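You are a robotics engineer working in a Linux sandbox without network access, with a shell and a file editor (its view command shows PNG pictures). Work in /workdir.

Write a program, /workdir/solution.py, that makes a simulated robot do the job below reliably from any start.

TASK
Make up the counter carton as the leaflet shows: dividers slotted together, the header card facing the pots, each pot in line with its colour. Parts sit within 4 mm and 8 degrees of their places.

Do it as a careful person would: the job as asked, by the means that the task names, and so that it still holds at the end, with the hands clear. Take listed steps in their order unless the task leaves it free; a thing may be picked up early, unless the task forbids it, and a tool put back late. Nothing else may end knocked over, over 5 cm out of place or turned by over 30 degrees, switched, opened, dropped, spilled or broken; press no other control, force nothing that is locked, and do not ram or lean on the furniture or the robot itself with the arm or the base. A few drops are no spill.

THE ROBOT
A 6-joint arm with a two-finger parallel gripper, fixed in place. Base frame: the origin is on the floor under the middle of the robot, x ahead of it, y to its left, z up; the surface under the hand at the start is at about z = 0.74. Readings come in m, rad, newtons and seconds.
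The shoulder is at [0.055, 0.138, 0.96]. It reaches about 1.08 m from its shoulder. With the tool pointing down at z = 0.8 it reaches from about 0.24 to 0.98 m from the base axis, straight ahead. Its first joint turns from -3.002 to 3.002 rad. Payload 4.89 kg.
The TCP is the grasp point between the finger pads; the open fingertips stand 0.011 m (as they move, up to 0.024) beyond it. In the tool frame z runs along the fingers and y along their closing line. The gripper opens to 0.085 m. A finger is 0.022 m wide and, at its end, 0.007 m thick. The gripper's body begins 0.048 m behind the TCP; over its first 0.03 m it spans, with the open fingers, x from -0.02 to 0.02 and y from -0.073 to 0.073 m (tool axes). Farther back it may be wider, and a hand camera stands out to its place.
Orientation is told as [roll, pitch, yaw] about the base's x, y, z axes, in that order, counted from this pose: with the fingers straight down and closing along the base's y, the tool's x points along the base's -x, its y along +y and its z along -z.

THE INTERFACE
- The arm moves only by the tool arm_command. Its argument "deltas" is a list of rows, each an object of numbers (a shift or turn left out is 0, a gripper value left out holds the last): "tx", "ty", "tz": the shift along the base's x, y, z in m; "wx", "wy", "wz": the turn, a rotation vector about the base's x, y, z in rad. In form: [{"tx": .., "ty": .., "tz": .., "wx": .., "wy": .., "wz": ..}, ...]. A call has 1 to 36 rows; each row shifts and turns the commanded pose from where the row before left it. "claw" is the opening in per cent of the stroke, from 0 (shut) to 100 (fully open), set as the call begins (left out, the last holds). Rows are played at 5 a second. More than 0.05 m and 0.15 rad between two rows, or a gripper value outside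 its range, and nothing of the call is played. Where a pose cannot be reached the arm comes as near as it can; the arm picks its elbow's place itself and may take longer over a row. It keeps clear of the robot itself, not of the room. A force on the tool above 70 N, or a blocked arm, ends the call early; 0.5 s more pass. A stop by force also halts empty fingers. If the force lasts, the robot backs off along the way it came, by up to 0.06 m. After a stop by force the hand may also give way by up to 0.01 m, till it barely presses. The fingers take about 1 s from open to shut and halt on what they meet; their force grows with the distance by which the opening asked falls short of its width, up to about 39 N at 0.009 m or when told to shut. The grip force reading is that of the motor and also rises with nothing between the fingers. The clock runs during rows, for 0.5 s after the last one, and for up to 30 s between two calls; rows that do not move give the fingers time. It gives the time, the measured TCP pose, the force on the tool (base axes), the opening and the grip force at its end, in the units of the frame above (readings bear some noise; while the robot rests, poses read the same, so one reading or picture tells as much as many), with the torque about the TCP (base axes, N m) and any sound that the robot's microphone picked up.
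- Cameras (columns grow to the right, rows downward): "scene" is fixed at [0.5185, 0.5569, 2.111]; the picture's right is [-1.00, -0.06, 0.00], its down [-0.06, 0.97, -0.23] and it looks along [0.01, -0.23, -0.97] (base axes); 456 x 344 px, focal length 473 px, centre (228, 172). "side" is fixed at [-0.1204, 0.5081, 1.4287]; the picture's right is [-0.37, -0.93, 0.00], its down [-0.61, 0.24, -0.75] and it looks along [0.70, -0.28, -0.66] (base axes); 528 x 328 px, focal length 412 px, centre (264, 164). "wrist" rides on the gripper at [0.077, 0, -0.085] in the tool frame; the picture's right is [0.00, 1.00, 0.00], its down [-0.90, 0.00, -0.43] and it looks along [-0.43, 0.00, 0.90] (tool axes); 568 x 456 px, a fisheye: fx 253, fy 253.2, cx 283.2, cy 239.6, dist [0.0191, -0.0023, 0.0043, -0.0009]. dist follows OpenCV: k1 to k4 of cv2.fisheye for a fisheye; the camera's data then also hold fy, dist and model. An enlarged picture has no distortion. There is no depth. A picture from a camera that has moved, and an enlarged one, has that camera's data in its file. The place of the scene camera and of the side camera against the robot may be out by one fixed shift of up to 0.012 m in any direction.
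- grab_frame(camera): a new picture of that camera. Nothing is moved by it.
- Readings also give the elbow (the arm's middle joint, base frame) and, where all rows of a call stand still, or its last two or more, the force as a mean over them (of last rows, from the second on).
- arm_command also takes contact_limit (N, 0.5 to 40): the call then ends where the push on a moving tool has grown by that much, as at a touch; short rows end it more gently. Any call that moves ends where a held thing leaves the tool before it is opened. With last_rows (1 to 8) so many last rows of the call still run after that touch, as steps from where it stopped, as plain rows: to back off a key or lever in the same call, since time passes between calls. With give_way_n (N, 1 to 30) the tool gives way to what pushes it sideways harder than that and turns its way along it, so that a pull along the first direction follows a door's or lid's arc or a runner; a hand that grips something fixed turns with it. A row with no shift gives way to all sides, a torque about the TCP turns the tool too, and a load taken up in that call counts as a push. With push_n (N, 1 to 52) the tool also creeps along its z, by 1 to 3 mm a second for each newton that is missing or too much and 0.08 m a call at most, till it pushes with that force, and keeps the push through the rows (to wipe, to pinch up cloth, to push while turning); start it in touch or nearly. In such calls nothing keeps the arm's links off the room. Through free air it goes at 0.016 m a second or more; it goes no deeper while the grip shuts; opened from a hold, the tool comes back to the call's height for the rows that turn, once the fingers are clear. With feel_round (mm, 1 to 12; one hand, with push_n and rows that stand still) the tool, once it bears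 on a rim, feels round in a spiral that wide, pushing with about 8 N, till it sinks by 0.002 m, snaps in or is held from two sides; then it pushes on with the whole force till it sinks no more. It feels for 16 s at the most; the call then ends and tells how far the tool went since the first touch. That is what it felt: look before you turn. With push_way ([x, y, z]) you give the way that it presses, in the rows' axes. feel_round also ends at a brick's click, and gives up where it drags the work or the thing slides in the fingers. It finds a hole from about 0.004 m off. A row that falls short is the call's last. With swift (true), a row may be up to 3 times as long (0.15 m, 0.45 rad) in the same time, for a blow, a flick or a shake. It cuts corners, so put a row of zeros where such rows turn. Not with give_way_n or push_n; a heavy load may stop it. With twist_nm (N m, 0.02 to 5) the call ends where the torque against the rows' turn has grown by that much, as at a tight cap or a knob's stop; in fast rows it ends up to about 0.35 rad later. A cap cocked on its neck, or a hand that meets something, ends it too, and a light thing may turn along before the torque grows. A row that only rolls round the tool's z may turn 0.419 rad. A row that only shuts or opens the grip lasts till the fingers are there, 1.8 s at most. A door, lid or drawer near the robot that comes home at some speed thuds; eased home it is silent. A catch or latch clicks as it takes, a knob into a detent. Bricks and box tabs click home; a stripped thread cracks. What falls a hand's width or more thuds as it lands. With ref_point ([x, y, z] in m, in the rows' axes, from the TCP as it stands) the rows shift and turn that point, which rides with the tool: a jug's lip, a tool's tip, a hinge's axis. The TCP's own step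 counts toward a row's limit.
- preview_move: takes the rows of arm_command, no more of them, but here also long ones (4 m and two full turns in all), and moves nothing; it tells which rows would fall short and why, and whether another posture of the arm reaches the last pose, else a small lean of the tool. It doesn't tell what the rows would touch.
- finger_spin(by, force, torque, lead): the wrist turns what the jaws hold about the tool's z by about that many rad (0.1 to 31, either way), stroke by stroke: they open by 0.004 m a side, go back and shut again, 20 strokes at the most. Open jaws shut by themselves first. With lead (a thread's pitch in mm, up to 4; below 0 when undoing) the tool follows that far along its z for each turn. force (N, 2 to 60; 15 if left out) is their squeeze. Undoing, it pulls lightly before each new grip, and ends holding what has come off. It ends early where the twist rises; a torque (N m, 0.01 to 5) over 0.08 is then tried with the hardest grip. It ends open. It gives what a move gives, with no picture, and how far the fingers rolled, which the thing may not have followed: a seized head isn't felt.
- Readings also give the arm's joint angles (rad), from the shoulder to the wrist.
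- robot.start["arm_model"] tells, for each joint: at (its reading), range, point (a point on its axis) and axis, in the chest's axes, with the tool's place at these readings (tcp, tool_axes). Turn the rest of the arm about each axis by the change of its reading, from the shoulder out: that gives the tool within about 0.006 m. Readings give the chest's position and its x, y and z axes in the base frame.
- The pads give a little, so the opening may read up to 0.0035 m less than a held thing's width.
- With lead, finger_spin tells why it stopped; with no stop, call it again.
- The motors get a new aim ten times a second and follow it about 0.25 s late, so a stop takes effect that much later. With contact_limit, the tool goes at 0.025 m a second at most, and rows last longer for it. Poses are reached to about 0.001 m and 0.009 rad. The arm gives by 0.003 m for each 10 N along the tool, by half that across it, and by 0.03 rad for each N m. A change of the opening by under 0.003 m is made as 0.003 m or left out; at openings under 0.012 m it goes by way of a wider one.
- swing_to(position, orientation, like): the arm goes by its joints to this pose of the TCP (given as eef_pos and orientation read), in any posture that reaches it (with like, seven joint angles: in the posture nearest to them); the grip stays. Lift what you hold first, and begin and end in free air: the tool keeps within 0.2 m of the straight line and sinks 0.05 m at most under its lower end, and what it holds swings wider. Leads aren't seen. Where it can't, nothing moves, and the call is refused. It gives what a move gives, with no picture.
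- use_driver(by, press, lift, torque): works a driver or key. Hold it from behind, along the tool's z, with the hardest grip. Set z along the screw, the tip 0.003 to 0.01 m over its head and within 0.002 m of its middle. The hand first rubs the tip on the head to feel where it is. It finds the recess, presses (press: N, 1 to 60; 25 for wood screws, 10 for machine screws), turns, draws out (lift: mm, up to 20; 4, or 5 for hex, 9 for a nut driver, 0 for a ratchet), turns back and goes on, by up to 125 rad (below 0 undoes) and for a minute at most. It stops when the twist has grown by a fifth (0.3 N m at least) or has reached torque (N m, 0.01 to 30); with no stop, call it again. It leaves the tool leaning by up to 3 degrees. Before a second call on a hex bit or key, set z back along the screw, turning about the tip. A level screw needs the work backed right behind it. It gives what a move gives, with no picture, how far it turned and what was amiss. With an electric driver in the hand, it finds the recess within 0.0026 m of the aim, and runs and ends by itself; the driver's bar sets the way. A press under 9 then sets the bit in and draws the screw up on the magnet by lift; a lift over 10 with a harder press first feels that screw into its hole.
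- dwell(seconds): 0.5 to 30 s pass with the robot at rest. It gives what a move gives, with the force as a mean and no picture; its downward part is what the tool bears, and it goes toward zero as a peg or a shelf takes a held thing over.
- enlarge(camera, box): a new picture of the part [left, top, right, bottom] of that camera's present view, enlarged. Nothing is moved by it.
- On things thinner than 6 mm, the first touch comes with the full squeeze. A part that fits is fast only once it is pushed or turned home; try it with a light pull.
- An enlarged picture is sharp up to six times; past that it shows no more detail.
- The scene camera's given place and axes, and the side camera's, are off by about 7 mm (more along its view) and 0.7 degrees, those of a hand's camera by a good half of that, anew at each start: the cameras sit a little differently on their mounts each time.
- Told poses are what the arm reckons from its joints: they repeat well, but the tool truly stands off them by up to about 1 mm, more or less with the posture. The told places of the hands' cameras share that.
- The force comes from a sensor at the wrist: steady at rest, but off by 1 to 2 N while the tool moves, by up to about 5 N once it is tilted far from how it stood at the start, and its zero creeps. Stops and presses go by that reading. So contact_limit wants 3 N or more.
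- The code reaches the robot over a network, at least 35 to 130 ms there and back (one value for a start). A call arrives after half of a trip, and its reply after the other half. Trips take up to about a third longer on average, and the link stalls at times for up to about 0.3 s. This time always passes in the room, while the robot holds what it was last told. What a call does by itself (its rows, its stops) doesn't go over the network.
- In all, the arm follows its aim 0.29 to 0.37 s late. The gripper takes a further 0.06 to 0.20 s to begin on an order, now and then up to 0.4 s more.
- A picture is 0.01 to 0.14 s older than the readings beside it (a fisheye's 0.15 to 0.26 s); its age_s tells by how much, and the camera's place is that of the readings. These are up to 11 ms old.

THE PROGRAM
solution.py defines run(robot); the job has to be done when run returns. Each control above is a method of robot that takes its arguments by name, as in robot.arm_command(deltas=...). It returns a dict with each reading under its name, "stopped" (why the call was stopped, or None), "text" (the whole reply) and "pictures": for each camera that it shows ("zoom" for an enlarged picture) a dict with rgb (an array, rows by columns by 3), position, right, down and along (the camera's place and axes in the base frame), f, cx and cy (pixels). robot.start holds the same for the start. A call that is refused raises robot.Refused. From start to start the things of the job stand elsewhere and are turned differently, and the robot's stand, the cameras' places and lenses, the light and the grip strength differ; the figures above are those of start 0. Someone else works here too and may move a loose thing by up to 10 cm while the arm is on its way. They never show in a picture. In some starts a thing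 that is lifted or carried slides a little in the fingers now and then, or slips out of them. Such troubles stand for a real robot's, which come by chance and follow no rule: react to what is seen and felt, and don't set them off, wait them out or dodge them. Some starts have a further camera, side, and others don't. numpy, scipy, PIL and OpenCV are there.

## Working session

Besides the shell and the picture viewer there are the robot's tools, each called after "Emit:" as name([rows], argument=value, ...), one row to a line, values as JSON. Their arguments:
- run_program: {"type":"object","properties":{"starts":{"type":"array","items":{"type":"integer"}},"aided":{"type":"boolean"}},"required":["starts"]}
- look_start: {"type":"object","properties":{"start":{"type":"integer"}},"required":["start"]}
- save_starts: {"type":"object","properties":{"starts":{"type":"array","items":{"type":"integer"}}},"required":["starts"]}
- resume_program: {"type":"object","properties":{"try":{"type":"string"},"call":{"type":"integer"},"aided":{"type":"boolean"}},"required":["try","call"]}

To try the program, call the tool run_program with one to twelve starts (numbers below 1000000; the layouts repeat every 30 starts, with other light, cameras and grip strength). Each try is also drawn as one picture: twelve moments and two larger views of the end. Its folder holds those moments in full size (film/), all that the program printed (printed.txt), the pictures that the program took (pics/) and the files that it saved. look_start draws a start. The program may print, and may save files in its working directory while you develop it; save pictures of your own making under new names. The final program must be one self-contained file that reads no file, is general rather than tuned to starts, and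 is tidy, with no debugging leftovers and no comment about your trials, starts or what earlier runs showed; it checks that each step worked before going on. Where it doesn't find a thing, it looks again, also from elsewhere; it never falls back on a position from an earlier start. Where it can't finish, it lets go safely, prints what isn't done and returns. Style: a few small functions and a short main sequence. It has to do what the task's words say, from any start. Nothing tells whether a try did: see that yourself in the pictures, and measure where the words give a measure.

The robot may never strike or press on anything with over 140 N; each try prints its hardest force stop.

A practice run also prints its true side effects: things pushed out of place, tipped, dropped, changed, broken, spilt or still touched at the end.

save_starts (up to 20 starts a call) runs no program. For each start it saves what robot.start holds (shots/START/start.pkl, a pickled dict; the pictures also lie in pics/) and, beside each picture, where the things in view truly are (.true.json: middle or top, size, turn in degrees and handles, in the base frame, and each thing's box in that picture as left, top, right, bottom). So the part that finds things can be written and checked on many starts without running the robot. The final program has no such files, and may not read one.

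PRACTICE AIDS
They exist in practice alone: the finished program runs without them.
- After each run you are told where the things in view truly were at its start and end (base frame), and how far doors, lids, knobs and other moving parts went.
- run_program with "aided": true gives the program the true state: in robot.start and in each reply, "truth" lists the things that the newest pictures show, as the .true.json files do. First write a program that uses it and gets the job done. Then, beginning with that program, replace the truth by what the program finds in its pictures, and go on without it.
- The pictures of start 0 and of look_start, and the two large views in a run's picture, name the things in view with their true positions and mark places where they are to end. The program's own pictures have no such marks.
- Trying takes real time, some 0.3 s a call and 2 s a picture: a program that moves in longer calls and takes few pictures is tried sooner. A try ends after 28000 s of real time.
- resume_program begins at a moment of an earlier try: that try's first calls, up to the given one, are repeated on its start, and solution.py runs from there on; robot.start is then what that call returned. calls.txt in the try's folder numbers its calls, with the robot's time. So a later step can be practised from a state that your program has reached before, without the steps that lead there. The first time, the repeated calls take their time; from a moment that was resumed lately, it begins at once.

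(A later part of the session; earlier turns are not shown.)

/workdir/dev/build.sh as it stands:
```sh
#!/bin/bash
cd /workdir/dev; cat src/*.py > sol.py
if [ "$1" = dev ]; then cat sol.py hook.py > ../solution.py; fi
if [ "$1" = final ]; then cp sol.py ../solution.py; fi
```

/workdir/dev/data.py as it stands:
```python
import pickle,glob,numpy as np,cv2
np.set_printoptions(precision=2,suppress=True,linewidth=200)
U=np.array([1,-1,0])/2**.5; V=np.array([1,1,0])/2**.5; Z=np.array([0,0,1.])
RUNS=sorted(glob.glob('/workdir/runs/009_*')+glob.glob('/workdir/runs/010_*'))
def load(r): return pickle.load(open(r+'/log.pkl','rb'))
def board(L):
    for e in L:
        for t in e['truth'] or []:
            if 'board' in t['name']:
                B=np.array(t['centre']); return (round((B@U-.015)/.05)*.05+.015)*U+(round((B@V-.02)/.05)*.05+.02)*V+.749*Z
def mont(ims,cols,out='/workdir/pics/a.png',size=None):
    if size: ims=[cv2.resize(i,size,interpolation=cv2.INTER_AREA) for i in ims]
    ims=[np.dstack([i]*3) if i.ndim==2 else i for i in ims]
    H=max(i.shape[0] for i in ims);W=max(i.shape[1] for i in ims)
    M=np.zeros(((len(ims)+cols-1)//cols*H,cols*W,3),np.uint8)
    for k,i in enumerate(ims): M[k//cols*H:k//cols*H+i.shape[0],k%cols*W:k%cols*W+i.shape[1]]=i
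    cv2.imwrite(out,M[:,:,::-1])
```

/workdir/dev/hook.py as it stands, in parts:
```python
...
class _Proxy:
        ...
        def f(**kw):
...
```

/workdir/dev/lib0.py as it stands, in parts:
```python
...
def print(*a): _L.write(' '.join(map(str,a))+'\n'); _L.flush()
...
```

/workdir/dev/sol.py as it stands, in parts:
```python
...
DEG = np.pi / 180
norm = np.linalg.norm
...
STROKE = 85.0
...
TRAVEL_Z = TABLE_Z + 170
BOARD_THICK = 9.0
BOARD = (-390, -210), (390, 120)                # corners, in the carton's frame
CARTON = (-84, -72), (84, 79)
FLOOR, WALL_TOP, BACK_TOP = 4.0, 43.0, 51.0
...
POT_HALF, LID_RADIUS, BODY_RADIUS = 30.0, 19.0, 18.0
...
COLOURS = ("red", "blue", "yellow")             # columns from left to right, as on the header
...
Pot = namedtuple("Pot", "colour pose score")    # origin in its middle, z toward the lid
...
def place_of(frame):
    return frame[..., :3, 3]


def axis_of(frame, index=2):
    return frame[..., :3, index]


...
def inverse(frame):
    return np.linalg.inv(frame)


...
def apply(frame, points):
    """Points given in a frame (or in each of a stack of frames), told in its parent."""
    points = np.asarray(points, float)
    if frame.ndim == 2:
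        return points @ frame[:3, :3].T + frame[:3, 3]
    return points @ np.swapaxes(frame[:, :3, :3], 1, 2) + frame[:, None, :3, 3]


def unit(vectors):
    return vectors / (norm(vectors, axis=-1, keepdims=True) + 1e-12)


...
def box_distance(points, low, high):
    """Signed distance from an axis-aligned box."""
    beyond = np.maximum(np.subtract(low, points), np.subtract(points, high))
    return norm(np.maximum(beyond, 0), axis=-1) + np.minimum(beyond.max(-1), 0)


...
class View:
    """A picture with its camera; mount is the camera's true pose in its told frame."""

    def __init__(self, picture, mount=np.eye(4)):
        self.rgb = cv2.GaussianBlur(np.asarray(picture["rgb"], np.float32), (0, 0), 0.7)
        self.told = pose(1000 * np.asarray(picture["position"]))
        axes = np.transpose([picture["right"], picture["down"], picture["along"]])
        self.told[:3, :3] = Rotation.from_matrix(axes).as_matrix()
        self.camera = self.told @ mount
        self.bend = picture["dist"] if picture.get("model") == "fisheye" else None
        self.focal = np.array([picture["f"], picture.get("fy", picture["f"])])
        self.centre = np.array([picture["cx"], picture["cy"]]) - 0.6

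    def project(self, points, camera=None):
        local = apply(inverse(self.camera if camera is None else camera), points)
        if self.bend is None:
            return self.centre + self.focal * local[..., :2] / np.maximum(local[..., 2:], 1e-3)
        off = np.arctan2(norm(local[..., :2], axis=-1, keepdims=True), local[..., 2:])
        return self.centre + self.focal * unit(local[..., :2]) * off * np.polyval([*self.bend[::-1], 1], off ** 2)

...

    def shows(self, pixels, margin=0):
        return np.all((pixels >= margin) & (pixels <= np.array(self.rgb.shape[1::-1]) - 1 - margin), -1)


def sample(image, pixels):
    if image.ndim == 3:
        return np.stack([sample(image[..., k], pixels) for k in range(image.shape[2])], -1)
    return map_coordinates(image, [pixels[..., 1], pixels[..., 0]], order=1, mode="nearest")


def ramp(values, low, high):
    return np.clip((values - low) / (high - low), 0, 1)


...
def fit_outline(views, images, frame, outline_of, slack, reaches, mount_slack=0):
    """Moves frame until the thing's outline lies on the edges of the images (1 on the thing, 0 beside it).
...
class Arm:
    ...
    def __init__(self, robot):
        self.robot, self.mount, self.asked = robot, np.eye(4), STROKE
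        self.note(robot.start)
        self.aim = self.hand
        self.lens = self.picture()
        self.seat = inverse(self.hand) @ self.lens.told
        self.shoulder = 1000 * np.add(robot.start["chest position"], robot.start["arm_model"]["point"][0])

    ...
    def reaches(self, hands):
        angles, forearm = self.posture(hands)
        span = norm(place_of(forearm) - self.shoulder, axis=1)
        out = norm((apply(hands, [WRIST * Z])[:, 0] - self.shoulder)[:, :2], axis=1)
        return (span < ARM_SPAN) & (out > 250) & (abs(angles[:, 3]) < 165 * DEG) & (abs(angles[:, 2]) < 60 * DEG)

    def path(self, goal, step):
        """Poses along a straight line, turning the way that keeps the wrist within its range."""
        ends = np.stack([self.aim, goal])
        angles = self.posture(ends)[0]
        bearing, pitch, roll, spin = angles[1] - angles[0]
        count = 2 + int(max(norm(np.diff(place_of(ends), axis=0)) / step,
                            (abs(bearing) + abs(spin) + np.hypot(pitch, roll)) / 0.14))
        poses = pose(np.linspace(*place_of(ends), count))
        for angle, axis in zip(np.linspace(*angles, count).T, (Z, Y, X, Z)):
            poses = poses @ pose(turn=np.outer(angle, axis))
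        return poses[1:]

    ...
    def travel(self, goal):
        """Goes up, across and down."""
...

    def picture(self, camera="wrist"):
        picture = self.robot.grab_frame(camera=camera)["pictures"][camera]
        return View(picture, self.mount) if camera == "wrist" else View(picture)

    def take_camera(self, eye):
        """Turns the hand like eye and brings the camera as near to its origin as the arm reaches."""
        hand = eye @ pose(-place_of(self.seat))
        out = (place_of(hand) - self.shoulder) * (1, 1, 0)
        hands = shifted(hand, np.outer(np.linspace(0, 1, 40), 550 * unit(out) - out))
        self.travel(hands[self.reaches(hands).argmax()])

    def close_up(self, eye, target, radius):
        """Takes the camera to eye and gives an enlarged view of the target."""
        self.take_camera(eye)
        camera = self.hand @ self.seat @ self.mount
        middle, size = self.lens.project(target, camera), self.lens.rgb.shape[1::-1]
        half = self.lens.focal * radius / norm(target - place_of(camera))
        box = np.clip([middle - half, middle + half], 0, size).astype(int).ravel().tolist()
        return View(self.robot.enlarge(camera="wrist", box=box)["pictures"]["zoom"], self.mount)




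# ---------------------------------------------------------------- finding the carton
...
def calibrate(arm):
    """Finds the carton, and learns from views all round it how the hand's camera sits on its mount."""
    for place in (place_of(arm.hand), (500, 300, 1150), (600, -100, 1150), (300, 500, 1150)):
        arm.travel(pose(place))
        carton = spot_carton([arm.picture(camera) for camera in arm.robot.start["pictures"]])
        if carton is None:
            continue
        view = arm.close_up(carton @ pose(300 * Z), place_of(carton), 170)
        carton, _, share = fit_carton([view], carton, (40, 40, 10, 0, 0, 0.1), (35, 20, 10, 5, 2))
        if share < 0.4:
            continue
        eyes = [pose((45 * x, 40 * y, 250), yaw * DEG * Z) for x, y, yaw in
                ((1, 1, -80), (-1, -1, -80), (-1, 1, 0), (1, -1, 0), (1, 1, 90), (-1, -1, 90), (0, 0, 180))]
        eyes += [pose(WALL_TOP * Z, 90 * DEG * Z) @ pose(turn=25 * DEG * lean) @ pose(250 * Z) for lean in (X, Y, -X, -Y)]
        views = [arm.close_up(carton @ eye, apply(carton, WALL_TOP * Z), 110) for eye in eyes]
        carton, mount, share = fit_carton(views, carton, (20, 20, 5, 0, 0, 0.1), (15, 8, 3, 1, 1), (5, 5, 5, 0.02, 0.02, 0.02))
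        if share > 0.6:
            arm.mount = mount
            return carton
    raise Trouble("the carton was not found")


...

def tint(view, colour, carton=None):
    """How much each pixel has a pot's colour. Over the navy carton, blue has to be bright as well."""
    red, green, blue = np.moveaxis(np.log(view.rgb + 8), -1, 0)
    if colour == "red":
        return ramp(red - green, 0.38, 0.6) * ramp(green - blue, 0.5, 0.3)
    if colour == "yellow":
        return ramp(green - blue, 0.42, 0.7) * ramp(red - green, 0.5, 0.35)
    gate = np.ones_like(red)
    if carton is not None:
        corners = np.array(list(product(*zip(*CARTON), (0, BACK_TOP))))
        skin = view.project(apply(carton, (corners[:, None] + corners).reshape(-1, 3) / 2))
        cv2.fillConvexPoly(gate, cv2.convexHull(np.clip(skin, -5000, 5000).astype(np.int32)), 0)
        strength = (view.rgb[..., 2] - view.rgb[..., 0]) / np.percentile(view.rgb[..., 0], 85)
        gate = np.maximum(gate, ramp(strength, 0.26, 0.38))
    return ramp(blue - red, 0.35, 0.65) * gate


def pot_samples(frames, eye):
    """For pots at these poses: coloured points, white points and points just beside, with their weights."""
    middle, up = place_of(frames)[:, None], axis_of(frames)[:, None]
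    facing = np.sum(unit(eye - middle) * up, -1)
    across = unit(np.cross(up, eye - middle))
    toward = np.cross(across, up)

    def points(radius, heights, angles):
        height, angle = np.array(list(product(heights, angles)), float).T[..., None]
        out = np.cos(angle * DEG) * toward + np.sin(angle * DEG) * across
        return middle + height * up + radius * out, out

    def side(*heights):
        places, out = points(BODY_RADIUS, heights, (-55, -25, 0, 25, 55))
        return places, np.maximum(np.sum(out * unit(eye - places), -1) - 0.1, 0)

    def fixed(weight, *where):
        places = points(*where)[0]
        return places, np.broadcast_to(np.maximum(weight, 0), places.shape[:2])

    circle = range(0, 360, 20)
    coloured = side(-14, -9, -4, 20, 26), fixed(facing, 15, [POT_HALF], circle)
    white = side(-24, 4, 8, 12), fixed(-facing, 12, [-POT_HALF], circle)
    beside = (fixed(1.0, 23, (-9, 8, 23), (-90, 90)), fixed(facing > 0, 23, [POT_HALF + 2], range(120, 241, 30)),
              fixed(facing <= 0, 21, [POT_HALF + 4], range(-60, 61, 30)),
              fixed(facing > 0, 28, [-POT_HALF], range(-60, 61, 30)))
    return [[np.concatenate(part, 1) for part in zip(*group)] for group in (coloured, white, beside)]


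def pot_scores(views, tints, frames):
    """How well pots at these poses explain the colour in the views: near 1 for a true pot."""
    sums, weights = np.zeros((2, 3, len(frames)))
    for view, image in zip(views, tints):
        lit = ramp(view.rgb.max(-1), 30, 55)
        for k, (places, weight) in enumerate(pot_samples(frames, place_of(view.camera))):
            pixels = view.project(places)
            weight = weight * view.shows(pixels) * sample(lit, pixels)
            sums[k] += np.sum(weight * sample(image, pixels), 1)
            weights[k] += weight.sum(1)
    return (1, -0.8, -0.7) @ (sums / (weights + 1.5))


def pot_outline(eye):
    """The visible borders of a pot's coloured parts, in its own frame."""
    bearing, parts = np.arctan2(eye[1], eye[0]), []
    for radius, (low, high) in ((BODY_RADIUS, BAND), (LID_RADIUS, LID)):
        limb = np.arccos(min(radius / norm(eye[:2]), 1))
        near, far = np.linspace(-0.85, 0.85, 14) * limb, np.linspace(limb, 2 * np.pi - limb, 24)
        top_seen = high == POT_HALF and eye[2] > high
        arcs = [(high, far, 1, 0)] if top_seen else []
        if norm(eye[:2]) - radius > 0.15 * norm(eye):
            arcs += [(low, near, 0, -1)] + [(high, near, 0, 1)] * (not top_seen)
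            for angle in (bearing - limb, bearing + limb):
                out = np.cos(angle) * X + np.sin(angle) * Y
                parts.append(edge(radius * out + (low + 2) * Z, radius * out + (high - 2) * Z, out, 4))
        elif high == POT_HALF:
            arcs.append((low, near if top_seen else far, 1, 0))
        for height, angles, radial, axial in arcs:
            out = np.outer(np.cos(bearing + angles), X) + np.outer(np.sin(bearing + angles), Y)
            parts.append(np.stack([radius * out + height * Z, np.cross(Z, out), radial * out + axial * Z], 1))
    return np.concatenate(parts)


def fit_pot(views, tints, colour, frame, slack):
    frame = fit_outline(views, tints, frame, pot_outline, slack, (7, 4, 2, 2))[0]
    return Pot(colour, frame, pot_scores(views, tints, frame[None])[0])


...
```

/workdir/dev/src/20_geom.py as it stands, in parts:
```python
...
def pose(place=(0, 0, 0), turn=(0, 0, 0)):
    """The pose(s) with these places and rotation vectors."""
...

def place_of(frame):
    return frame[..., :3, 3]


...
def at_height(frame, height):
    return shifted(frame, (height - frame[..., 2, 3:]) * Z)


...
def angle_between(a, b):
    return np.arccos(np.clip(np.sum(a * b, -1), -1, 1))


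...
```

View /workdir/pics/a.png

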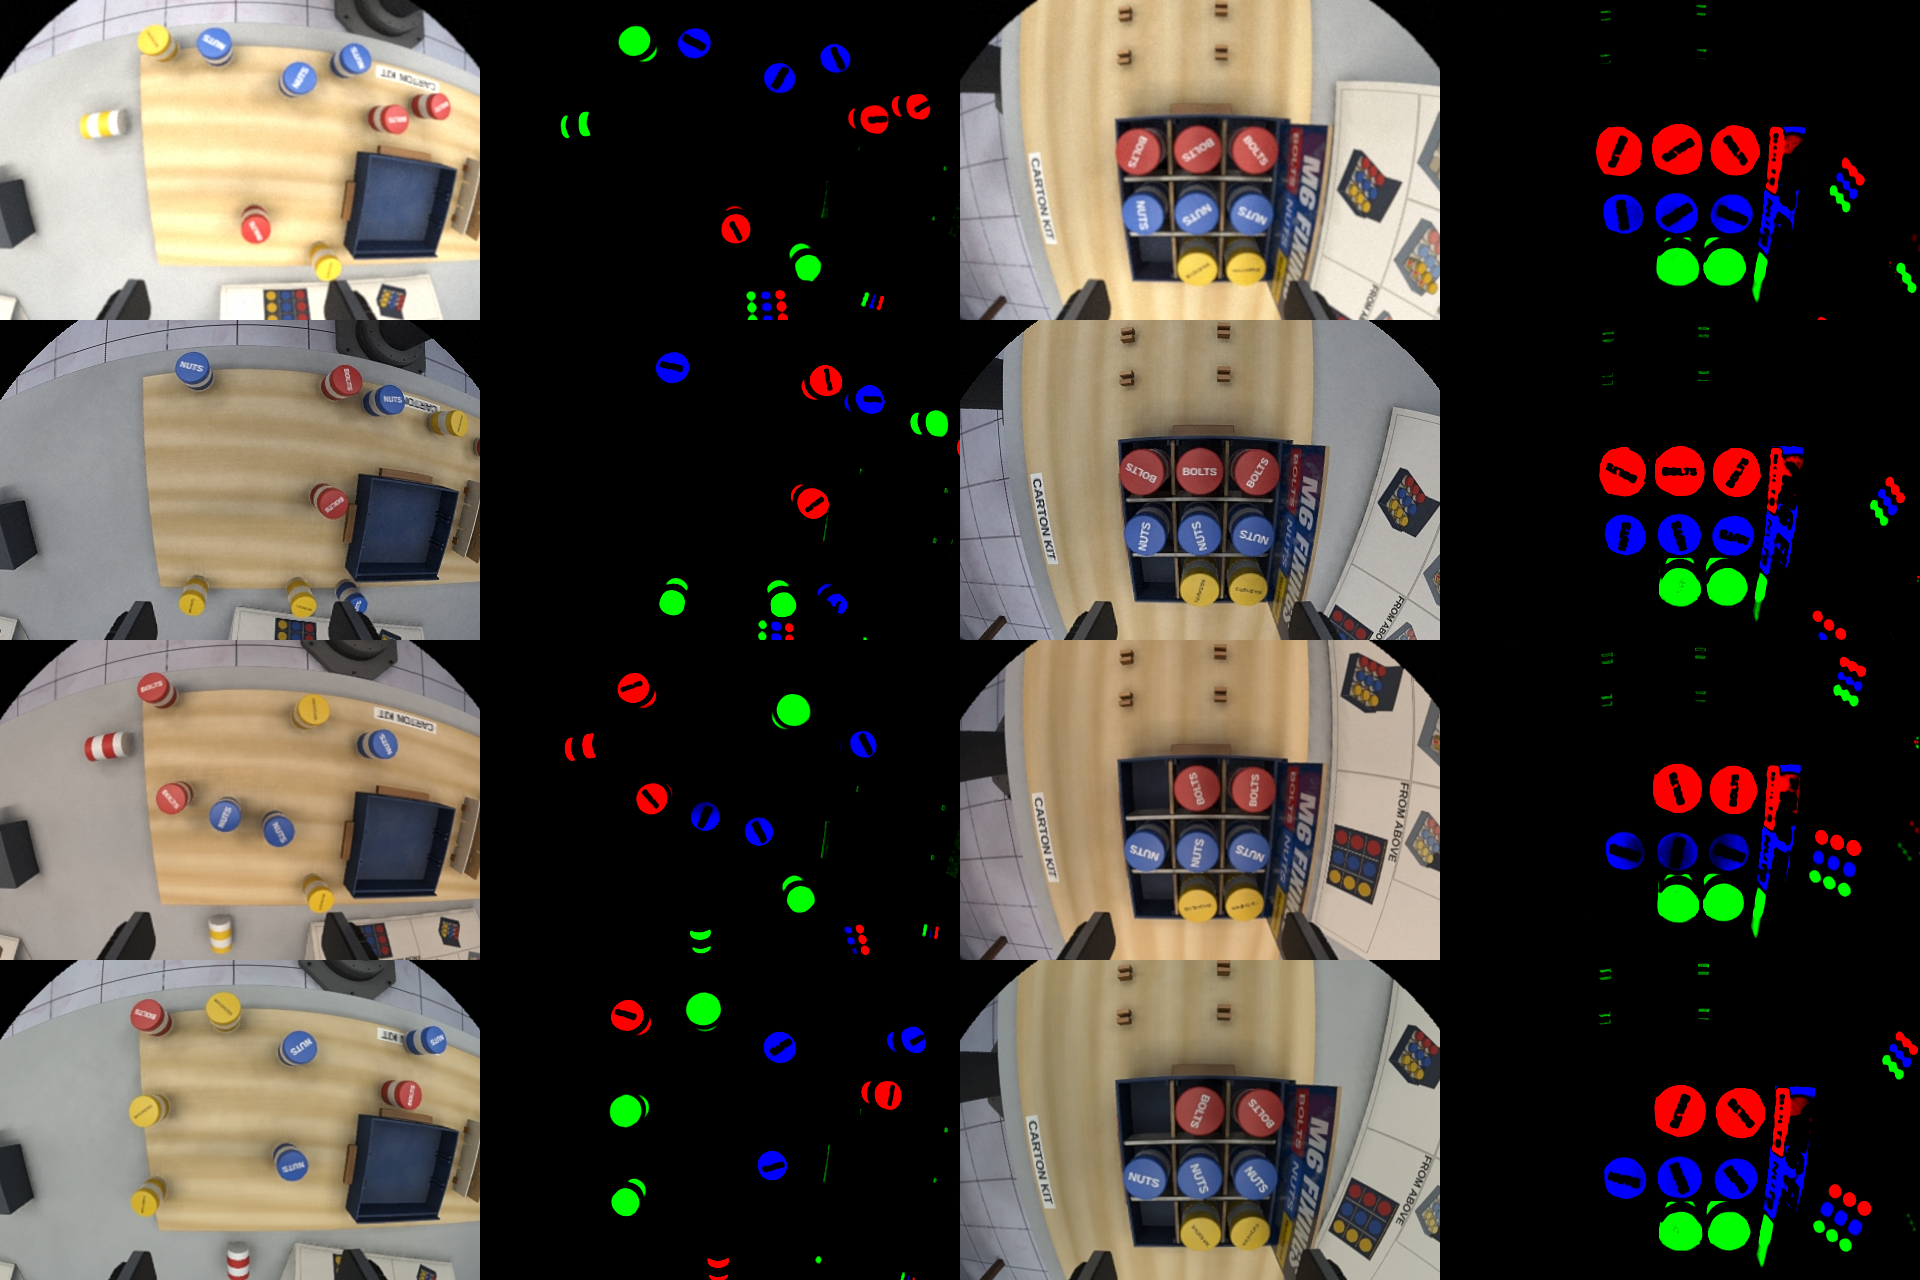

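```bash
cd /workdir/dev && cat > v2.py <<'E'
from data import *
from sol import *
from collections import defaultdict
cal=pickle.load(open('cal.pkl','rb')); S=defaultdict(list)
for r in RUNS:
    L=load(r); c,m=cal[r]; W=[e for e in L if e['pic'].get('model')]
    g=np.insert(np.mgrid[-130:131:10,-115:116:10].reshape(2,-1).T,2,0,1); g=g[box_distance(g[:,:2],*CARTON)>25]
    ws=[]
    for e in W:
        if e['tag'] in('over','cal'):
            v=View(e['pic'],m); ws.append(np.median(sample(v.rgb,v.project(apply(c,g))),0))
    w=ws[0]; print(r[-5:],w.round(),np.array(ws)[:,1].round())
    gain=np.array([210,185,138])/w
    for e in W:
        if e['tag'] not in('over','after','pot','lying'): continue
        v=View(e['pic'],m); eye=place_of(v.camera)
        def add(k,P):
            px=v.project(P); ok=v.shows(px,20)&(px[:,1]<285)&(norm(px-v.centre,axis=1)<250)
            S[k].append(sample(v.rgb,px[ok])*gain)
        if e['tag']=='over':
            add('floor',apply(c,[(x,y,4) for x in(-40,0,20) for y in (-20,0,40)])); add('walltop',apply(c,[(x,y,43) for x in(-82.5,82.5) for y in (-40,0,40)])); add('wood',apply(c,g)); add('table',apply(c,[(x,y,-9) for x in (520,560) for y in (-150,0,100)]))
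            add('wall',apply(c,[(-81,y,25) for y in (-10,0,10,45)]+[(x,69,25) for x in (-50,0,10)]))
        for t in e['truth']:
            if 'pot' not in t['name']: continue
            p=np.array(t['centre'])*1000; k=t['name'].split()[0]; inc=box_distance(apply(inverse(c),p)[:2],*CARTON)<0
            if norm(p-eye)>450: continue
            if t['tilt']>10:
                l=apply(inverse(c),p); a=axis_of(c,0) if l[0]>400 else axis_of(c,1); n=unit(np.cross(np.cross(a,eye-p),a)); add(k+'_lying',np.array([p-9*a+18*n,p+23*a+19*n])); continue
            a=np.arange(0,6.2,.5); add(k+'_top'+'_in'*int(inc),p+30*Z+16*(np.outer(np.cos(a),X)+np.outer(np.sin(a),Y)))
            n=unit((eye-p)*(1,1,0))
            if n@unit(eye-p)>.4:
                add(k+'_side'+'_in'*int(inc),(p+23*Z+19*n)[None])
                if not inc: add(k+'_band',(p-9*Z+18*n)[None]); add(k+'_white',(p+7*Z+18*n)[None])
for k in sorted(S):
    a=np.concatenate(S[k]); l=np.log(a+8); f=lambda x:np.percentile(x,[3,15,50,85,97]).round(2)
    print(f'{k:16s}',len(a),'rg',f(l[:,0]-l[:,1]),'gb',f(l[:,1]-l[:,2]),'br',f(l[:,2]-l[:,0]),'B-R',f(a[:,2]-a[:,0]).round(),'max',f(a.max(1)).round())
E
python v2.py
```

```text
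tart1 [197. 176. 133.] [176. 185. 169. 150. 160. 172. 160. 144. 156.]
tart2 [242. 208. 153.] [208. 199. 194. 175. 177. 185. 166. 149. 183.]
tart3 [195. 165. 117.] [165. 166. 155. 150. 158. 162. 144. 145. 157.]
tart4 [208. 186. 147.] [186. 195. 170. 166. 180. 189. 179. 164. 171.]
t1006 [214. 182. 124.] [182. 173. 161. 165. 157. 171. 150. 136. 154.]
art11 [220. 199. 147.] [199. 174. 188. 176. 182. 185. 175. 154. 162.]
rt118 [178. 156. 118.] [156. 131. 152. 127. 144. 129. 134. 120. 144.]
art13 [228. 206. 158.] [206. 174. 179. 167. 190. 181. 163. 158. 168.]
art17 [235. 204. 155.] [204. 183. 197. 180. 191. 190. 184. 171. 177.]
art50 [204. 168. 122.] [168. 144. 151. 145. 147. 156. 147. 138. 130.]
tart7 [195. 171. 128.] [171. 154. 169. 145. 158. 160. 134. 145. 149.]
art86 [242. 209. 155.] [209. 183. 194. 168. 184. 168. 166. 152. 165.]
blue_band        138 rg [-0.31 -0.27 -0.2  -0.13 -0.08] gb [-0.48 -0.44 -0.39 -0.32 -0.25] br [0.32 0.45 0.6  0.71 0.77] B-R [23. 30. 39. 50. 56.] max [ 60.  69.  82.  97. 108.]
blue_lying       20 rg [-0.58 -0.57 -0.49 -0.36 -0.32] gb [-0.64 -0.62 -0.59 -0.49 -0.44] br [0.77 0.84 1.08 1.17 1.21] B-R [ 93. 101. 118. 131. 135.] max [150. 155. 170. 192. 205.]
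blue_side        114 rg [-0.37 -0.31 -0.25 -0.19 -0.12] gb [-0.58 -0.5  -0.45 -0.4  -0.3 ] br [0.41 0.59 0.7  0.82 0.94] B-R [38. 44. 54. 66. 75.] max [ 82.  87.  98. 117. 136.]
blue_side_in     15 rg [-0.49 -0.45 -0.41 -0.33 -0.28] gb [-0.6  -0.57 -0.54 -0.51 -0.45] br [0.72 0.85 0.95 1.01 1.09] B-R [43. 44. 50. 63. 64.] max [63. 65. 78. 91. 95.]
blue_top         1837 rg [-0.52 -0.43 -0.3  -0.22 -0.14] gb [-0.6  -0.54 -0.46 -0.38 -0.29] br [0.43 0.61 0.76 0.97 1.1 ] B-R [ 60.  82.  98. 116. 133.] max [133. 153. 178. 203. 222.]
blue_top_in      507 rg [-0.55 -0.42 -0.28 -0.23 -0.2 ] gb [-0.57 -0.53 -0.46 -0.4  -0.37] br [0.58 0.63 0.74 0.96 1.1 ] B-R [ 77.  82.  92. 114. 133.] max [133. 152. 174. 192. 205.]
blue_white       122 rg [-0.03  0.02  0.05  0.07  0.1 ] gb [-0.01  0.05  0.1   0.15  0.19] br [-0.29 -0.22 -0.15 -0.07  0.04] B-R [-37. -29. -21.  -9.   6.] max [ 95. 119. 138. 160. 180.]
floor            216 rg [-0.25 -0.23 -0.2  -0.17 -0.16] gb [-0.36 -0.33 -0.3  -0.27 -0.26] br [0.42 0.45 0.5  0.56 0.6 ] B-R [34. 38. 44. 49. 53.] max [ 86.  93. 102. 110. 119.]
red_band         117 rg [0.62 0.7  0.88 0.99 1.03] gb [0.06 0.17 0.23 0.27 0.31] br [-1.32 -1.24 -1.1  -0.89 -0.7 ] B-R [-98. -89. -72. -57. -47.] max [ 72.  86. 103. 121. 130.]
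red_lying        19 rg [0.78 0.81 0.84 1.05 1.12] gb [0.03 0.05 0.06 0.07 0.07] br [-1.17 -1.11 -0.89 -0.86 -0.82] B-R [-148. -139. -125. -103.  -99.] max [159. 168. 199. 225. 234.]
red_side         100 rg [0.7  0.76 0.89 0.98 1.02] gb [0.07 0.16 0.22 0.27 0.3 ] br [-1.27 -1.24 -1.12 -0.93 -0.82] B-R [-114. -101.  -87.  -72.  -62.] max [ 98. 104. 122. 141. 158.]
red_side_in      9 rg [0.96 0.99 1.04 1.08 1.21] gb [0.02 0.04 0.07 0.17 0.2 ] br [-1.24 -1.18 -1.15 -1.1  -1.07] B-R [-82. -77. -74. -64. -58.] max [ 75.  88. 102. 105. 110.]
red_top          1593 rg [0.49 0.63 0.75 0.91 1.  ] gb [0.01 0.03 0.06 0.11 0.21] br [-1.06 -0.97 -0.81 -0.7  -0.55] B-R [-139. -124. -107.  -92.  -77.] max [135. 160. 187. 212. 232.]
red_top_in       416 rg [0.67 0.7  0.79 0.91 1.04] gb [-0.    0.02  0.04  0.06  0.07] br [-1.07 -0.95 -0.83 -0.75 -0.71] B-R [-131. -106.  -96.  -87.  -80.] max [127. 141. 166. 185. 197.]
red_white        110 rg [-0.02  0.03  0.06  0.09  0.11] gb [-0.    0.06  0.1   0.13  0.18] br [-0.28 -0.2  -0.16 -0.08  0.03] B-R [-39. -32. -24. -10.   4.] max [105. 125. 144. 167. 184.]
table            121 rg [-0.02 -0.02 -0.02 -0.    0.  ] gb [-0.02 -0.01  0.01  0.03  0.04] br [-0.04 -0.01  0.01  0.03  0.04] B-R [-7. -3.  1.  5.  8.] max [170. 177. 197. 209. 224.]
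wall             168 rg [-0.28 -0.26 -0.22 -0.17 -0.14] gb [-0.41 -0.38 -0.35 -0.31 -0.28] br [0.45 0.49 0.56 0.62 0.67] B-R [17. 19. 22. 27. 29.] max [34. 37. 45. 52. 56.]
walltop          144 rg [-0.19 -0.16 -0.01  0.03  0.06] gb [-0.29 -0.26 -0.07  0.01  0.06] br [-0.1  -0.04  0.07  0.43  0.46] B-R [-11.  -4.   7.  33.  38.] max [ 71.  77.  88. 100. 115.]
wood             5520 rg [-0.22  0.02  0.11  0.13  0.15] gb [-0.35  0.02  0.26  0.3   0.34] br [-0.53 -0.44 -0.37 -0.04  0.57] B-R [-88. -76. -66.  -5.  23.] max [ 38. 111. 197. 223. 241.]
yellow_band      130 rg [0.15 0.2  0.25 0.28 0.29] gb [0.78 0.92 1.16 1.35 1.42] br [-1.7  -1.61 -1.42 -1.12 -0.93] B-R [-133. -124. -101.  -80.  -64.] max [ 89. 107. 126. 151. 164.]
yellow_lying     29 rg [-0.02  0.11  0.15  0.18  0.2 ] gb [0.79 0.84 1.01 1.29 1.39] br [-1.56 -1.49 -1.18 -0.93 -0.79] B-R [-185. -170. -153. -135. -125.] max [187. 201. 216. 227. 234.]
yellow_side      106 rg [0.16 0.19 0.23 0.25 0.27] gb [0.83 1.   1.24 1.36 1.44] br [-1.72 -1.6  -1.46 -1.18 -1.  ] B-R [-148. -137. -117.  -95.  -85.] max [113. 125. 146. 169. 188.]
yellow_side_in   30 rg [0.15 0.16 0.17 0.19 0.21] gb [0.82 0.88 0.97 1.11 1.32] br [-1.52 -1.3  -1.13 -1.05 -0.99] B-R [-95. -66. -59. -51. -48.] max [ 64.  72.  80.  87. 113.]
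yellow_top       1731 rg [0.03 0.11 0.15 0.17 0.17] gb [0.59 0.74 0.9  1.12 1.23] br [-1.4  -1.29 -1.05 -0.85 -0.67] B-R [-187. -169. -146. -127. -109.] max [170. 195. 221. 245. 269.]
yellow_top_in    386 rg [0.1  0.13 0.15 0.17 0.18] gb [0.67 0.73 0.82 0.97 1.22] br [-1.38 -1.14 -0.97 -0.87 -0.8 ] B-R [-184. -160. -142. -129. -115.] max [176. 198. 224. 241. 259.]
yellow_white     112 rg [-0.03  0.02  0.05  0.07  0.09] gb [-0.03  0.06  0.1   0.14  0.18] br [-0.26 -0.22 -0.15 -0.09  0.06] B-R [-39. -31. -20. -11.   8.] max [101. 121. 139. 164. 180.]
```

```bash
cd /workdir/dev && python - <<'E'
import re
def sub(f,a,b,n=1):
    s=open('src/'+f).read(); assert a in s,(f,a); open('src/'+f,'w').write(s.replace(a,b,n))
def cut(f,a,b,new):
    s=open('src/'+f).read(); i=s.index(a); j=s.index(b,i+1) if b else len(s); open('src/'+f,'w').write(s[:i]+new+s[j:])
open('ed.py','w').write('''def sub(f,a,b,n=1):
    s=open('/workdir/dev/src/'+f).read(); assert a in s,(f,a); open('/workdir/dev/src/'+f,'w').write(s.replace(a,b,n))
def cut(f,a,b,new):
    s=open('/workdir/dev/src/'+f).read(); i=s.index(a); j=s.index(b,i+1) if b else len(s); open('/workdir/dev/src/'+f,'w').write(s[:i]+new+s[j:])
''')
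sub('30_view.py','mount=np.eye(4)):','mount=np.eye(4), gain=1):')
sub('30_view.py','np.asarray(picture["rgb"], np.float32)','np.float32(gain) * picture["rgb"]')
sub('30_view.py',"mount is the camera's true pose in its told frame.","mount is the camera's true pose in its told frame, gain its colour balance.")
sub('35_arm.py','self.robot, self.mount, self.asked = robot, np.eye(4), STROKE','self.robot, self.mount, self.gain, self.asked = robot, np.eye(4), 1, STROKE')
cut('35_arm.py','    def picture(',None,'''    def picture(self, camera="wrist"):
        picture = self.robot.grab_frame(camera=camera)["pictures"][camera]
        return View(picture, self.mount, self.gain) if camera == "wrist" else View(picture)

    def look(self, eye, target, radius=None):
        """A view of target with the camera at eye and the hand turned like it; enlarged if a radius is given.

        Where the arm can't reach that pose, it leans about the target.
        """
        sideways = unit(np.cross(Z, target - self.shoulder))
        leans = np.outer(sorted(range(-50, 51, 2), key=abs), DEG * sideways)
        hands = pose(target, leans) @ pose(-target) @ eye @ pose(-place_of(self.seat))
        self.travel(hands[self.can_travel(hands).argmax()])
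        if radius is None:
            return self.picture()
        camera = self.hand @ self.seat @ self.mount
        middle, size = self.lens.project(target, camera), self.lens.rgb.shape[1::-1]
        half = self.lens.focal * radius / norm(target - place_of(camera))
        box = np.clip([middle - half, middle + half], 0, size).astype(int).ravel().tolist()
        return View(self.robot.enlarge(camera="wrist", box=box)["pictures"]["zoom"], self.mount, self.gain)


''')
sub('35_arm.py','    def path(','''    def can_travel(self, hands):
        return self.reaches(hands) & self.reaches(at_height(hands, TRAVEL_Z))

    def path(''')
for f in ('40_carton.py','60_cards.py'): sub(f,'arm.close_up(','arm.look(',99)
sub('40_carton.py','''            arm.mount = mount
''','''            around = 135 * apply(pose(turn=np.outer(np.arange(0, 360, 3) * DEG, Z)), [X])[:, 0]
            wood = np.median(sample(view.rgb, view.project(apply(carton, around), view.told @ mount)), 0)
            arm.mount, arm.gain = mount, WOOD / wood
''')
sub('10_head.py','BOARD_THICK = 9.0\n','BOARD_THICK = 9.0\nWOOD = np.array([195, 172, 128])                # pictures are balanced to give the board this colour\n')
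cut('50_pots.py','def tint(','def pot_samples','''def tint(view, colour, carton):
    """Two layers: how much each pixel has this pot colour, and how far it counts (fingers and other pots don't)."""
    red, green, blue = np.moveaxis(np.log(view.rgb + 8), -1, 0)
    over_carton = view.cover(apply(carton, list(product(*zip(*CARTON), (0, BACK_TOP)))))
    too_dull = over_carton * ramp(view.rgb[..., 2] - view.rgb[..., 0], 68, 50)
    tints = {"red": ramp(red - green, 0.36, 0.56) * ramp(green - blue, 0.45, 0.33),
             "yellow": ramp(green - blue, 0.44, 0.66) * ramp(red - green, 0.42, 0.32),
             "blue": ramp(blue - red, 0.2, 0.45) * (1 - too_dull)}
    image = tints.pop(colour)
    fingers = ramp(view.rgb.max(-1), 70, 45) * (np.indices(red.shape)[0] > view.centre[1] + 0.1 * view.focal[1])
    return np.dstack([image, np.clip(1 + image - fingers - 0.7 * sum(tints.values()), 0, 1)])


''')
sub('30_view.py','''    def shows(''','''    def cover(self, corners):
        """The mask of the convex body with these corners."""
        skin = np.clip(self.project((corners[:, None] + corners).reshape(-1, 3) / 2), -5000, 5000)
        return cv2.fillConvexPoly(np.zeros(self.rgb.shape[:2]), cv2.convexHull(skin.round().astype(np.int32)), 1)

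    def shows(''')
sub('50_pots.py','fixed(facing, 15,','fixed(facing, 16,')
cut('50_pots.py','def pot_scores','def pot_outline','''def pot_scores(views, tints, frames, carton):
    """How well pots at these poses explain the colour in the views: near 1 for a true pot."""
    sums, weights = np.zeros((2, 3, len(frames)))
    for view, layers in zip(views, tints):
        for k, (places, weight) in enumerate(pot_samples(frames, place_of(view.camera))):
            pixels, local = view.project(places), apply(inverse(carton), places)
            in_sight = view.shows(pixels) & ((local[..., 2] > WALL_TOP) | (box_distance(local[..., :2], *CARTON) > 8))
            value, trust = np.moveaxis(sample(layers, pixels), -1, 0)
            sums[k] += np.sum(weight * in_sight * trust * value, 1)
            weights[k] += np.sum(weight * in_sight * trust, 1)
    return (1, -0.8, -0.7) @ (sums / (weights + 1.5))


''')
cut('50_pots.py','def fit_pot',None,'''def fit_pot(views, tints, carton, pot, slack=None):
    """The pot fitted to the views. With no slack given, it stays on the level on which it rests."""
    if slack is None:
        slack = (5, 5, 0, 0, 0, 0) if abs(pot.pose[2, 2]) > 0.7 else (0, 5, 5, 0.2, 0, 0)
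    frame = fit_outline(views, [layers[..., 0] for layers in tints], pot.pose, pot_outline, slack, (7, 4, 2, 2))[0]
    return Pot(pot.colour, frame, pot_scores(views, tints, frame[None], carton)[0])


def resting_poses(carton, spots):
    """The poses in which a pot could rest at these spots (x and y in the carton's frame)."""
    off_board, off_carton = box_distance(spots, *BOARD), box_distance(spots, *CARTON)
    floors = ((-BOARD_THICK, off_board > 14), (0, (off_board < 5) & (off_carton > 14)),
              (FLOOR, off_carton < -17), (WALL_TOP, off_carton < 5), (FLOOR + 2 * POT_HALF, off_carton < -5))
    feet = np.concatenate([np.insert(spots[where], 2, height, 1) for height, where in floors])
    attitudes = np.concatenate([pose(POT_HALF * Z, [0 * X, np.pi * X]), spins(20) @ LYING])
    return (carton @ pose(feet)[:, None] @ attitudes).reshape(-1, 4, 4)


def find_pots(views, carton, colour, spots):
    """The pots of one colour about these spots, the clearest first; each claims the pixels that it covers."""
    tints = [tint(view, colour, carton) for view in views]

    def hinted(places, spread):
        return np.max([sample(cv2.dilate(layers[..., 0], np.ones((spread, spread))), view.project(places))
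                       for view, layers in zip(views, tints)], 0) > 0.6

    frames = resting_poses(carton, spots[hinted(apply(carton, np.insert(spots, 2, 40, 1)), 25)])
    frames, pots = frames[hinted(apply(frames, [26 * Z])[:, 0], 7)], []
    scores = pot_scores(views, tints, frames, carton)
    while np.any(scores > 0.35):
        frames, scores = frames[scores > 0.35], scores[scores > 0.35]
        frame = frames[np.argmax(scores + 0.05 * frames[:, 2, 2])]
        pot = fit_pot(views, tints, carton, Pot(colour, frame, 0))
        askew = fit_pot(views, tints, carton, pot, (6, 6, 6, 0.2, 0.2, 0))
        pot = askew if askew.score > pot.score + 0.1 else pot
        keep = norm(place_of(frames - frame), axis=1) > 15
        frames, scores = frames[keep], scores[keep]
        if pot.score > POT_SEEN:
            pots.append(pot)
            rims = apply(pot.pose @ spins(30), [(21, 0, -31), (21, 0, 31)]).reshape(-1, 3)
            tints = [layers * (1 - view.cover(rims)[..., None] * (1, 0.7)) for view, layers in zip(views, tints)]
            scores = pot_scores(views, tints, frames, carton)
    return pots


''')
sub('20_geom.py','def place_of','''def spins(step):
    """Turns about z all the way round, step degrees apart."""
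    return pose(turn=np.outer(np.arange(0, 360, step) * DEG, Z))


def place_of''')
sub('40_carton.py','135 * apply(pose(turn=np.outer(np.arange(0, 360, 3) * DEG, Z)), [X])[:, 0]','apply(carton @ spins(3), [135 * X])[:, 0]')
sub('40_carton.py','view.project(apply(carton, around), ','view.project(around, ')
sub('50_pots.py','def tint(','''LYING = pose(LID_RADIUS * Z, 90 * DEG * Y)
POT_SEEN = 0.55                                 # the least score of a true pot


def tint(''')
E
./build.sh; cat > t7.py <<'E'
from data import *
from sol import *
import time,sys
cal=pickle.load(open('cal.pkl','rb'))
ALL=np.mgrid[-480:560:7, -260:280:7].reshape(2, -1).T.astype(float)
def gain(L,c,m):
    v=View([e for e in L if e['tag']=='cal'][4]['pic'],m); return WOOD/np.median(sample(v.rgb,v.project(apply(c@spins(3),[135*X])[:,0])),0)*.95
if __name__=='__main__':
  for r in RUNS:
    L=load(r); c,m=cal[r]; g=gain(L,c,m)
    W=[e for e in L if e['pic'].get('model')=='fisheye']
    sets=[[e for e in W if e['tag']=='over']]+[[e] for e in W if e['tag']=='survey'][-1:]
    for es in sets:
        vs=[View(e['pic'],m,g) for e in es]; T={tuple(t['centre']):t for e in es for t in e['truth'] if 'pot' in t['name']}
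        t0=time.time(); P=[p for col in COLOURS for p in find_pots(vs,c,col,ALL)]; dt=time.time()-t0
        good=[];fp=[];err=[]
        for p in P:
            k=min(T,key=lambda k:norm(np.array(k)*1000-place_of(p.pose))) if T else None
            d=norm(np.array(k)*1000-place_of(p.pose)) if T else 99
            if d<8 and p.colour in T[k]['name'] and abs(angle_between(axis_of(p.pose),Z)/DEG-T[k]['tilt'])<10: good.append(p.score);err.append(d);T.pop(k)
            else: fp.append((p.colour[0],np.round(place_of(inverse(c)@p.pose)).astype(int).tolist(),round(float(p.score),2),round(float(p.pose[2,2]),1)))
        print(r[-6:],len(es),f'{dt:.1f}s n={len(good)} min={min(good):.2f} err={max(err):.1f}','FP',fp,'MISS',[(t['name'][0],np.round(apply(inverse(c),np.array(k)*1000)).astype(int).tolist(),t['tilt']) for k,t in T.items()])
E
python t7.py
```

```text
start1 2 5.9s n=9 min=0.76 err=2.3 FP [] MISS []
start1 1 3.8s n=9 min=0.73 err=2.5 FP [('y', [-116, 214, 10], 0.58, 0.0), ('y', [-408, 168, 21], 0.56, 1.0)] MISS []
start2 2 6.2s n=8 min=0.65 err=3.2 FP [('b', [180, -162, 28], 0.8, 1.0)] MISS [('b', [186, -156, 30], 0)]
start2 1 3.3s n=9 min=0.59 err=2.4 FP [('y', [-416, 162, 22], 0.62, 1.0)] MISS []
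start3 2 6.6s n=9 min=0.85 err=4.9 FP [] MISS []
start3 1 3.6s n=9 min=0.69 err=2.1 FP [('y', [-409, 168, 21], 0.59, 1.0)] MISS []
start4 2 5.7s n=9 min=0.76 err=2.6 FP [] MISS []
start4 1 3.9s n=9 min=0.71 err=2.3 FP [('b', [-138, 224, 10], 0.57, 0.0), ('y', [-405, 159, 23], 0.61, 1.0)] MISS []
rt1006 2 6.3s n=9 min=0.79 err=2.2 FP [] MISS []
rt1006 1 3.4s n=9 min=0.81 err=2.2 FP [('y', [-426, 169, 21], 0.57, 1.0)] MISS []
tart11 2 6.7s n=8 min=0.67 err=2.2 FP [('b', [345, -55, 23], 0.85, 1.0)] MISS [('b', [338, -57, 30], 0)]
tart11 1 3.5s n=8 min=0.72 err=2.2 FP [('r', [72, 217, 10], 0.63, 0.0), ('b', [0, -1, 31], 0.82, 0.9), ('y', [-427, 169, 21], 0.56, 1.0)] MISS [('b', [0, 0, 34], 0)]
art118 2 7.3s n=9 min=0.79 err=1.4 FP [] MISS []
art118 1 3.8s n=9 min=0.71 err=2.2 FP [] MISS []
tart13 2 5.8s n=9 min=0.74 err=3.8 FP [] MISS []
tart13 1 3.0s n=9 min=0.68 err=3.5 FP [('y', [-424, 168, 21], 0.63, 1.0)] MISS []
tart17 2 6.2s n=9 min=0.66 err=2.2 FP [] MISS []
tart17 1 3.5s n=9 min=0.72 err=2.0 FP [('y', [-414, 159, 23], 0.59, 1.0)] MISS []
tart50 2 6.3s n=8 min=0.65 err=6.9 FP [('b', [272, -34, 23], 0.86, 1.0)] MISS [('b', [270, -40, 30], 0)]
tart50 1 3.0s n=9 min=0.72 err=2.3 FP [('r', [8, 193, 10], 0.62, 0.0)] MISS []
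start7 2 5.8s n=7 min=0.86 err=2.2 FP [('r', [-380, -66, 28], 0.59, 0.9), ('b', [185, -153, 26], 0.87, 1.0), ('b', [187, -2, 26], 0.86, 1.0)] MISS [('b', [190, -8, 30], 0), ('b', [188, -148, 30], 0)]
start7 1 2.5s n=9 min=0.69 err=2.0 FP [('y', [-429, 171, 21], 0.58, 1.0)] MISS []
tart86 2 5.5s n=8 min=0.64 err=7.0 FP [('b', [136, -38, 27], 0.89, 1.0)] MISS [('b', [137, -43, 30], 0)]
tart86 1 2.8s n=9 min=0.70 err=2.7 FP [('y', [-425, 169, 21], 0.57, 1.0)] MISS []
```

```bash
cd /workdir/dev && cat > t8.py <<'E'
from t7 import *
import sol
r=RUNS[-1]; L=load(r); c,m=cal[r]; g=gain(L,c,m)
W=[e for e in L if e['pic'].get('model')=='fisheye']
vs=[View(e['pic'],m,g) for e in W if e['tag']=='over']
f=sol.fit_pot; ims=[]
def fp(views,tints,carton,pot,slack=None):
    p=f(views,tints,carton,pot,slack); print(place_of(inverse(c)@pot.pose),axis_of(pot.pose),'->',place_of(inverse(c)@p.pose),axis_of(p.pose),p.score)
    for v,t in zip(views,tints):
        o=np.round(v.project(place_of(p.pose))).astype(int)-30; o=np.maximum(o,0)
        im=cv2.resize((np.dstack([t[...,0]]*3)*200).astype(np.uint8)[o[1]:o[1]+60,o[0]:o[0]+60],None,fx=5,fy=5,interpolation=0)
        for q,col in ((pot,(255,0,0)),(p,(0,255,0))):
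            for x in v.project(apply(q.pose,pot_outline(place_of(inverse(q.pose)@v.camera))[:,0])): cv2.circle(im,tuple(((x-o+.5)*5).astype(int).tolist()),2,col,-1)
        ims.append(im)
    return p
sol.fit_pot=fp
find_pots(vs,c,'blue',ALL); mont(ims[:12],4)
E
python t8.py
```

```text
[136. -43.  30.] [0. 0. 1.] -> [135.55 -41.81  30.  ] [0. 0. 1.] 0.7087609757997734
[135.55 -41.81  30.  ] [0. 0. 1.] -> [135.7  -37.79  26.69] [-0.12 -0.15  0.98] 0.8880444972412168
[332. -92.  30.] [0. 0. 1.] -> [335.55 -91.46  30.  ] [0. 0. 1.] 0.6114424812882869
[335.55 -91.46  30.  ] [0. 0. 1.] -> [338.04 -90.59  25.57] [-0.09  0.06  0.99] 0.8445732614585498
[444. -92.  10.] [ 0.71 -0.71  0.  ] -> [442.17 -91.03  10.  ] [ 0.74 -0.67  0.  ] 0.9007279533348004
[442.17 -91.03  10.  ] [ 0.74 -0.67  0.  ] -> [441.78 -90.93   9.08] [ 0.75 -0.66 -0.06] 0.863457224862882
[213. 209.  21.] [0. 0. 1.] -> [214.17 211.09  21.  ] [0. 0. 1.] 0.32512510009971707
[214.17 211.09  21.  ] [0. 0. 1.] -> [214.17 210.65  22.24] [-0.01 -0.    1.  ] 0.31320292938888916
[-480.  -78.   10.] [0.82 0.57 0.  ] -> [-484.01  -81.38   10.  ] [0.77 0.63 0.  ] 0.4546826899443773
[-484.01  -81.38   10.  ] [0.77 0.63 0.  ] -> [-483.89  -81.27   11.01] [0.77 0.64 0.03] 0.4421211449944923
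[206. 188.  10.] [0.82 0.57 0.  ] -> [205.49 190.4   10.  ] [0.8 0.6 0. ] 0.3779159393322195
[205.49 190.4   10.  ] [0.8 0.6 0. ] -> [204.98 191.64   8.64] [ 0.76  0.64 -0.08] 0.4375571298094249
[-417.  -71.   10.] [ 0.71 -0.71  0.  ] -> [-418.27  -70.81   10.  ] [ 0.74 -0.67  0.  ] 0.35435628415519643
[-418.27  -70.81   10.  ] [ 0.74 -0.67  0.  ] -> [-418.52  -71.43    9.92] [ 0.78 -0.63  0.02] 0.3390786680046499
[-431.   62.   10.] [ 0.09 -1.    0.  ] -> [-430.67   59.31   10.  ] [ 0.03 -1.    0.  ] 0.3604007041446757
[-430.67   59.31   10.  ] [ 0.03 -1.    0.  ] -> [-431.53   58.5     8.63] [ 0.03 -1.   -0.06] 0.2855607844710064
```

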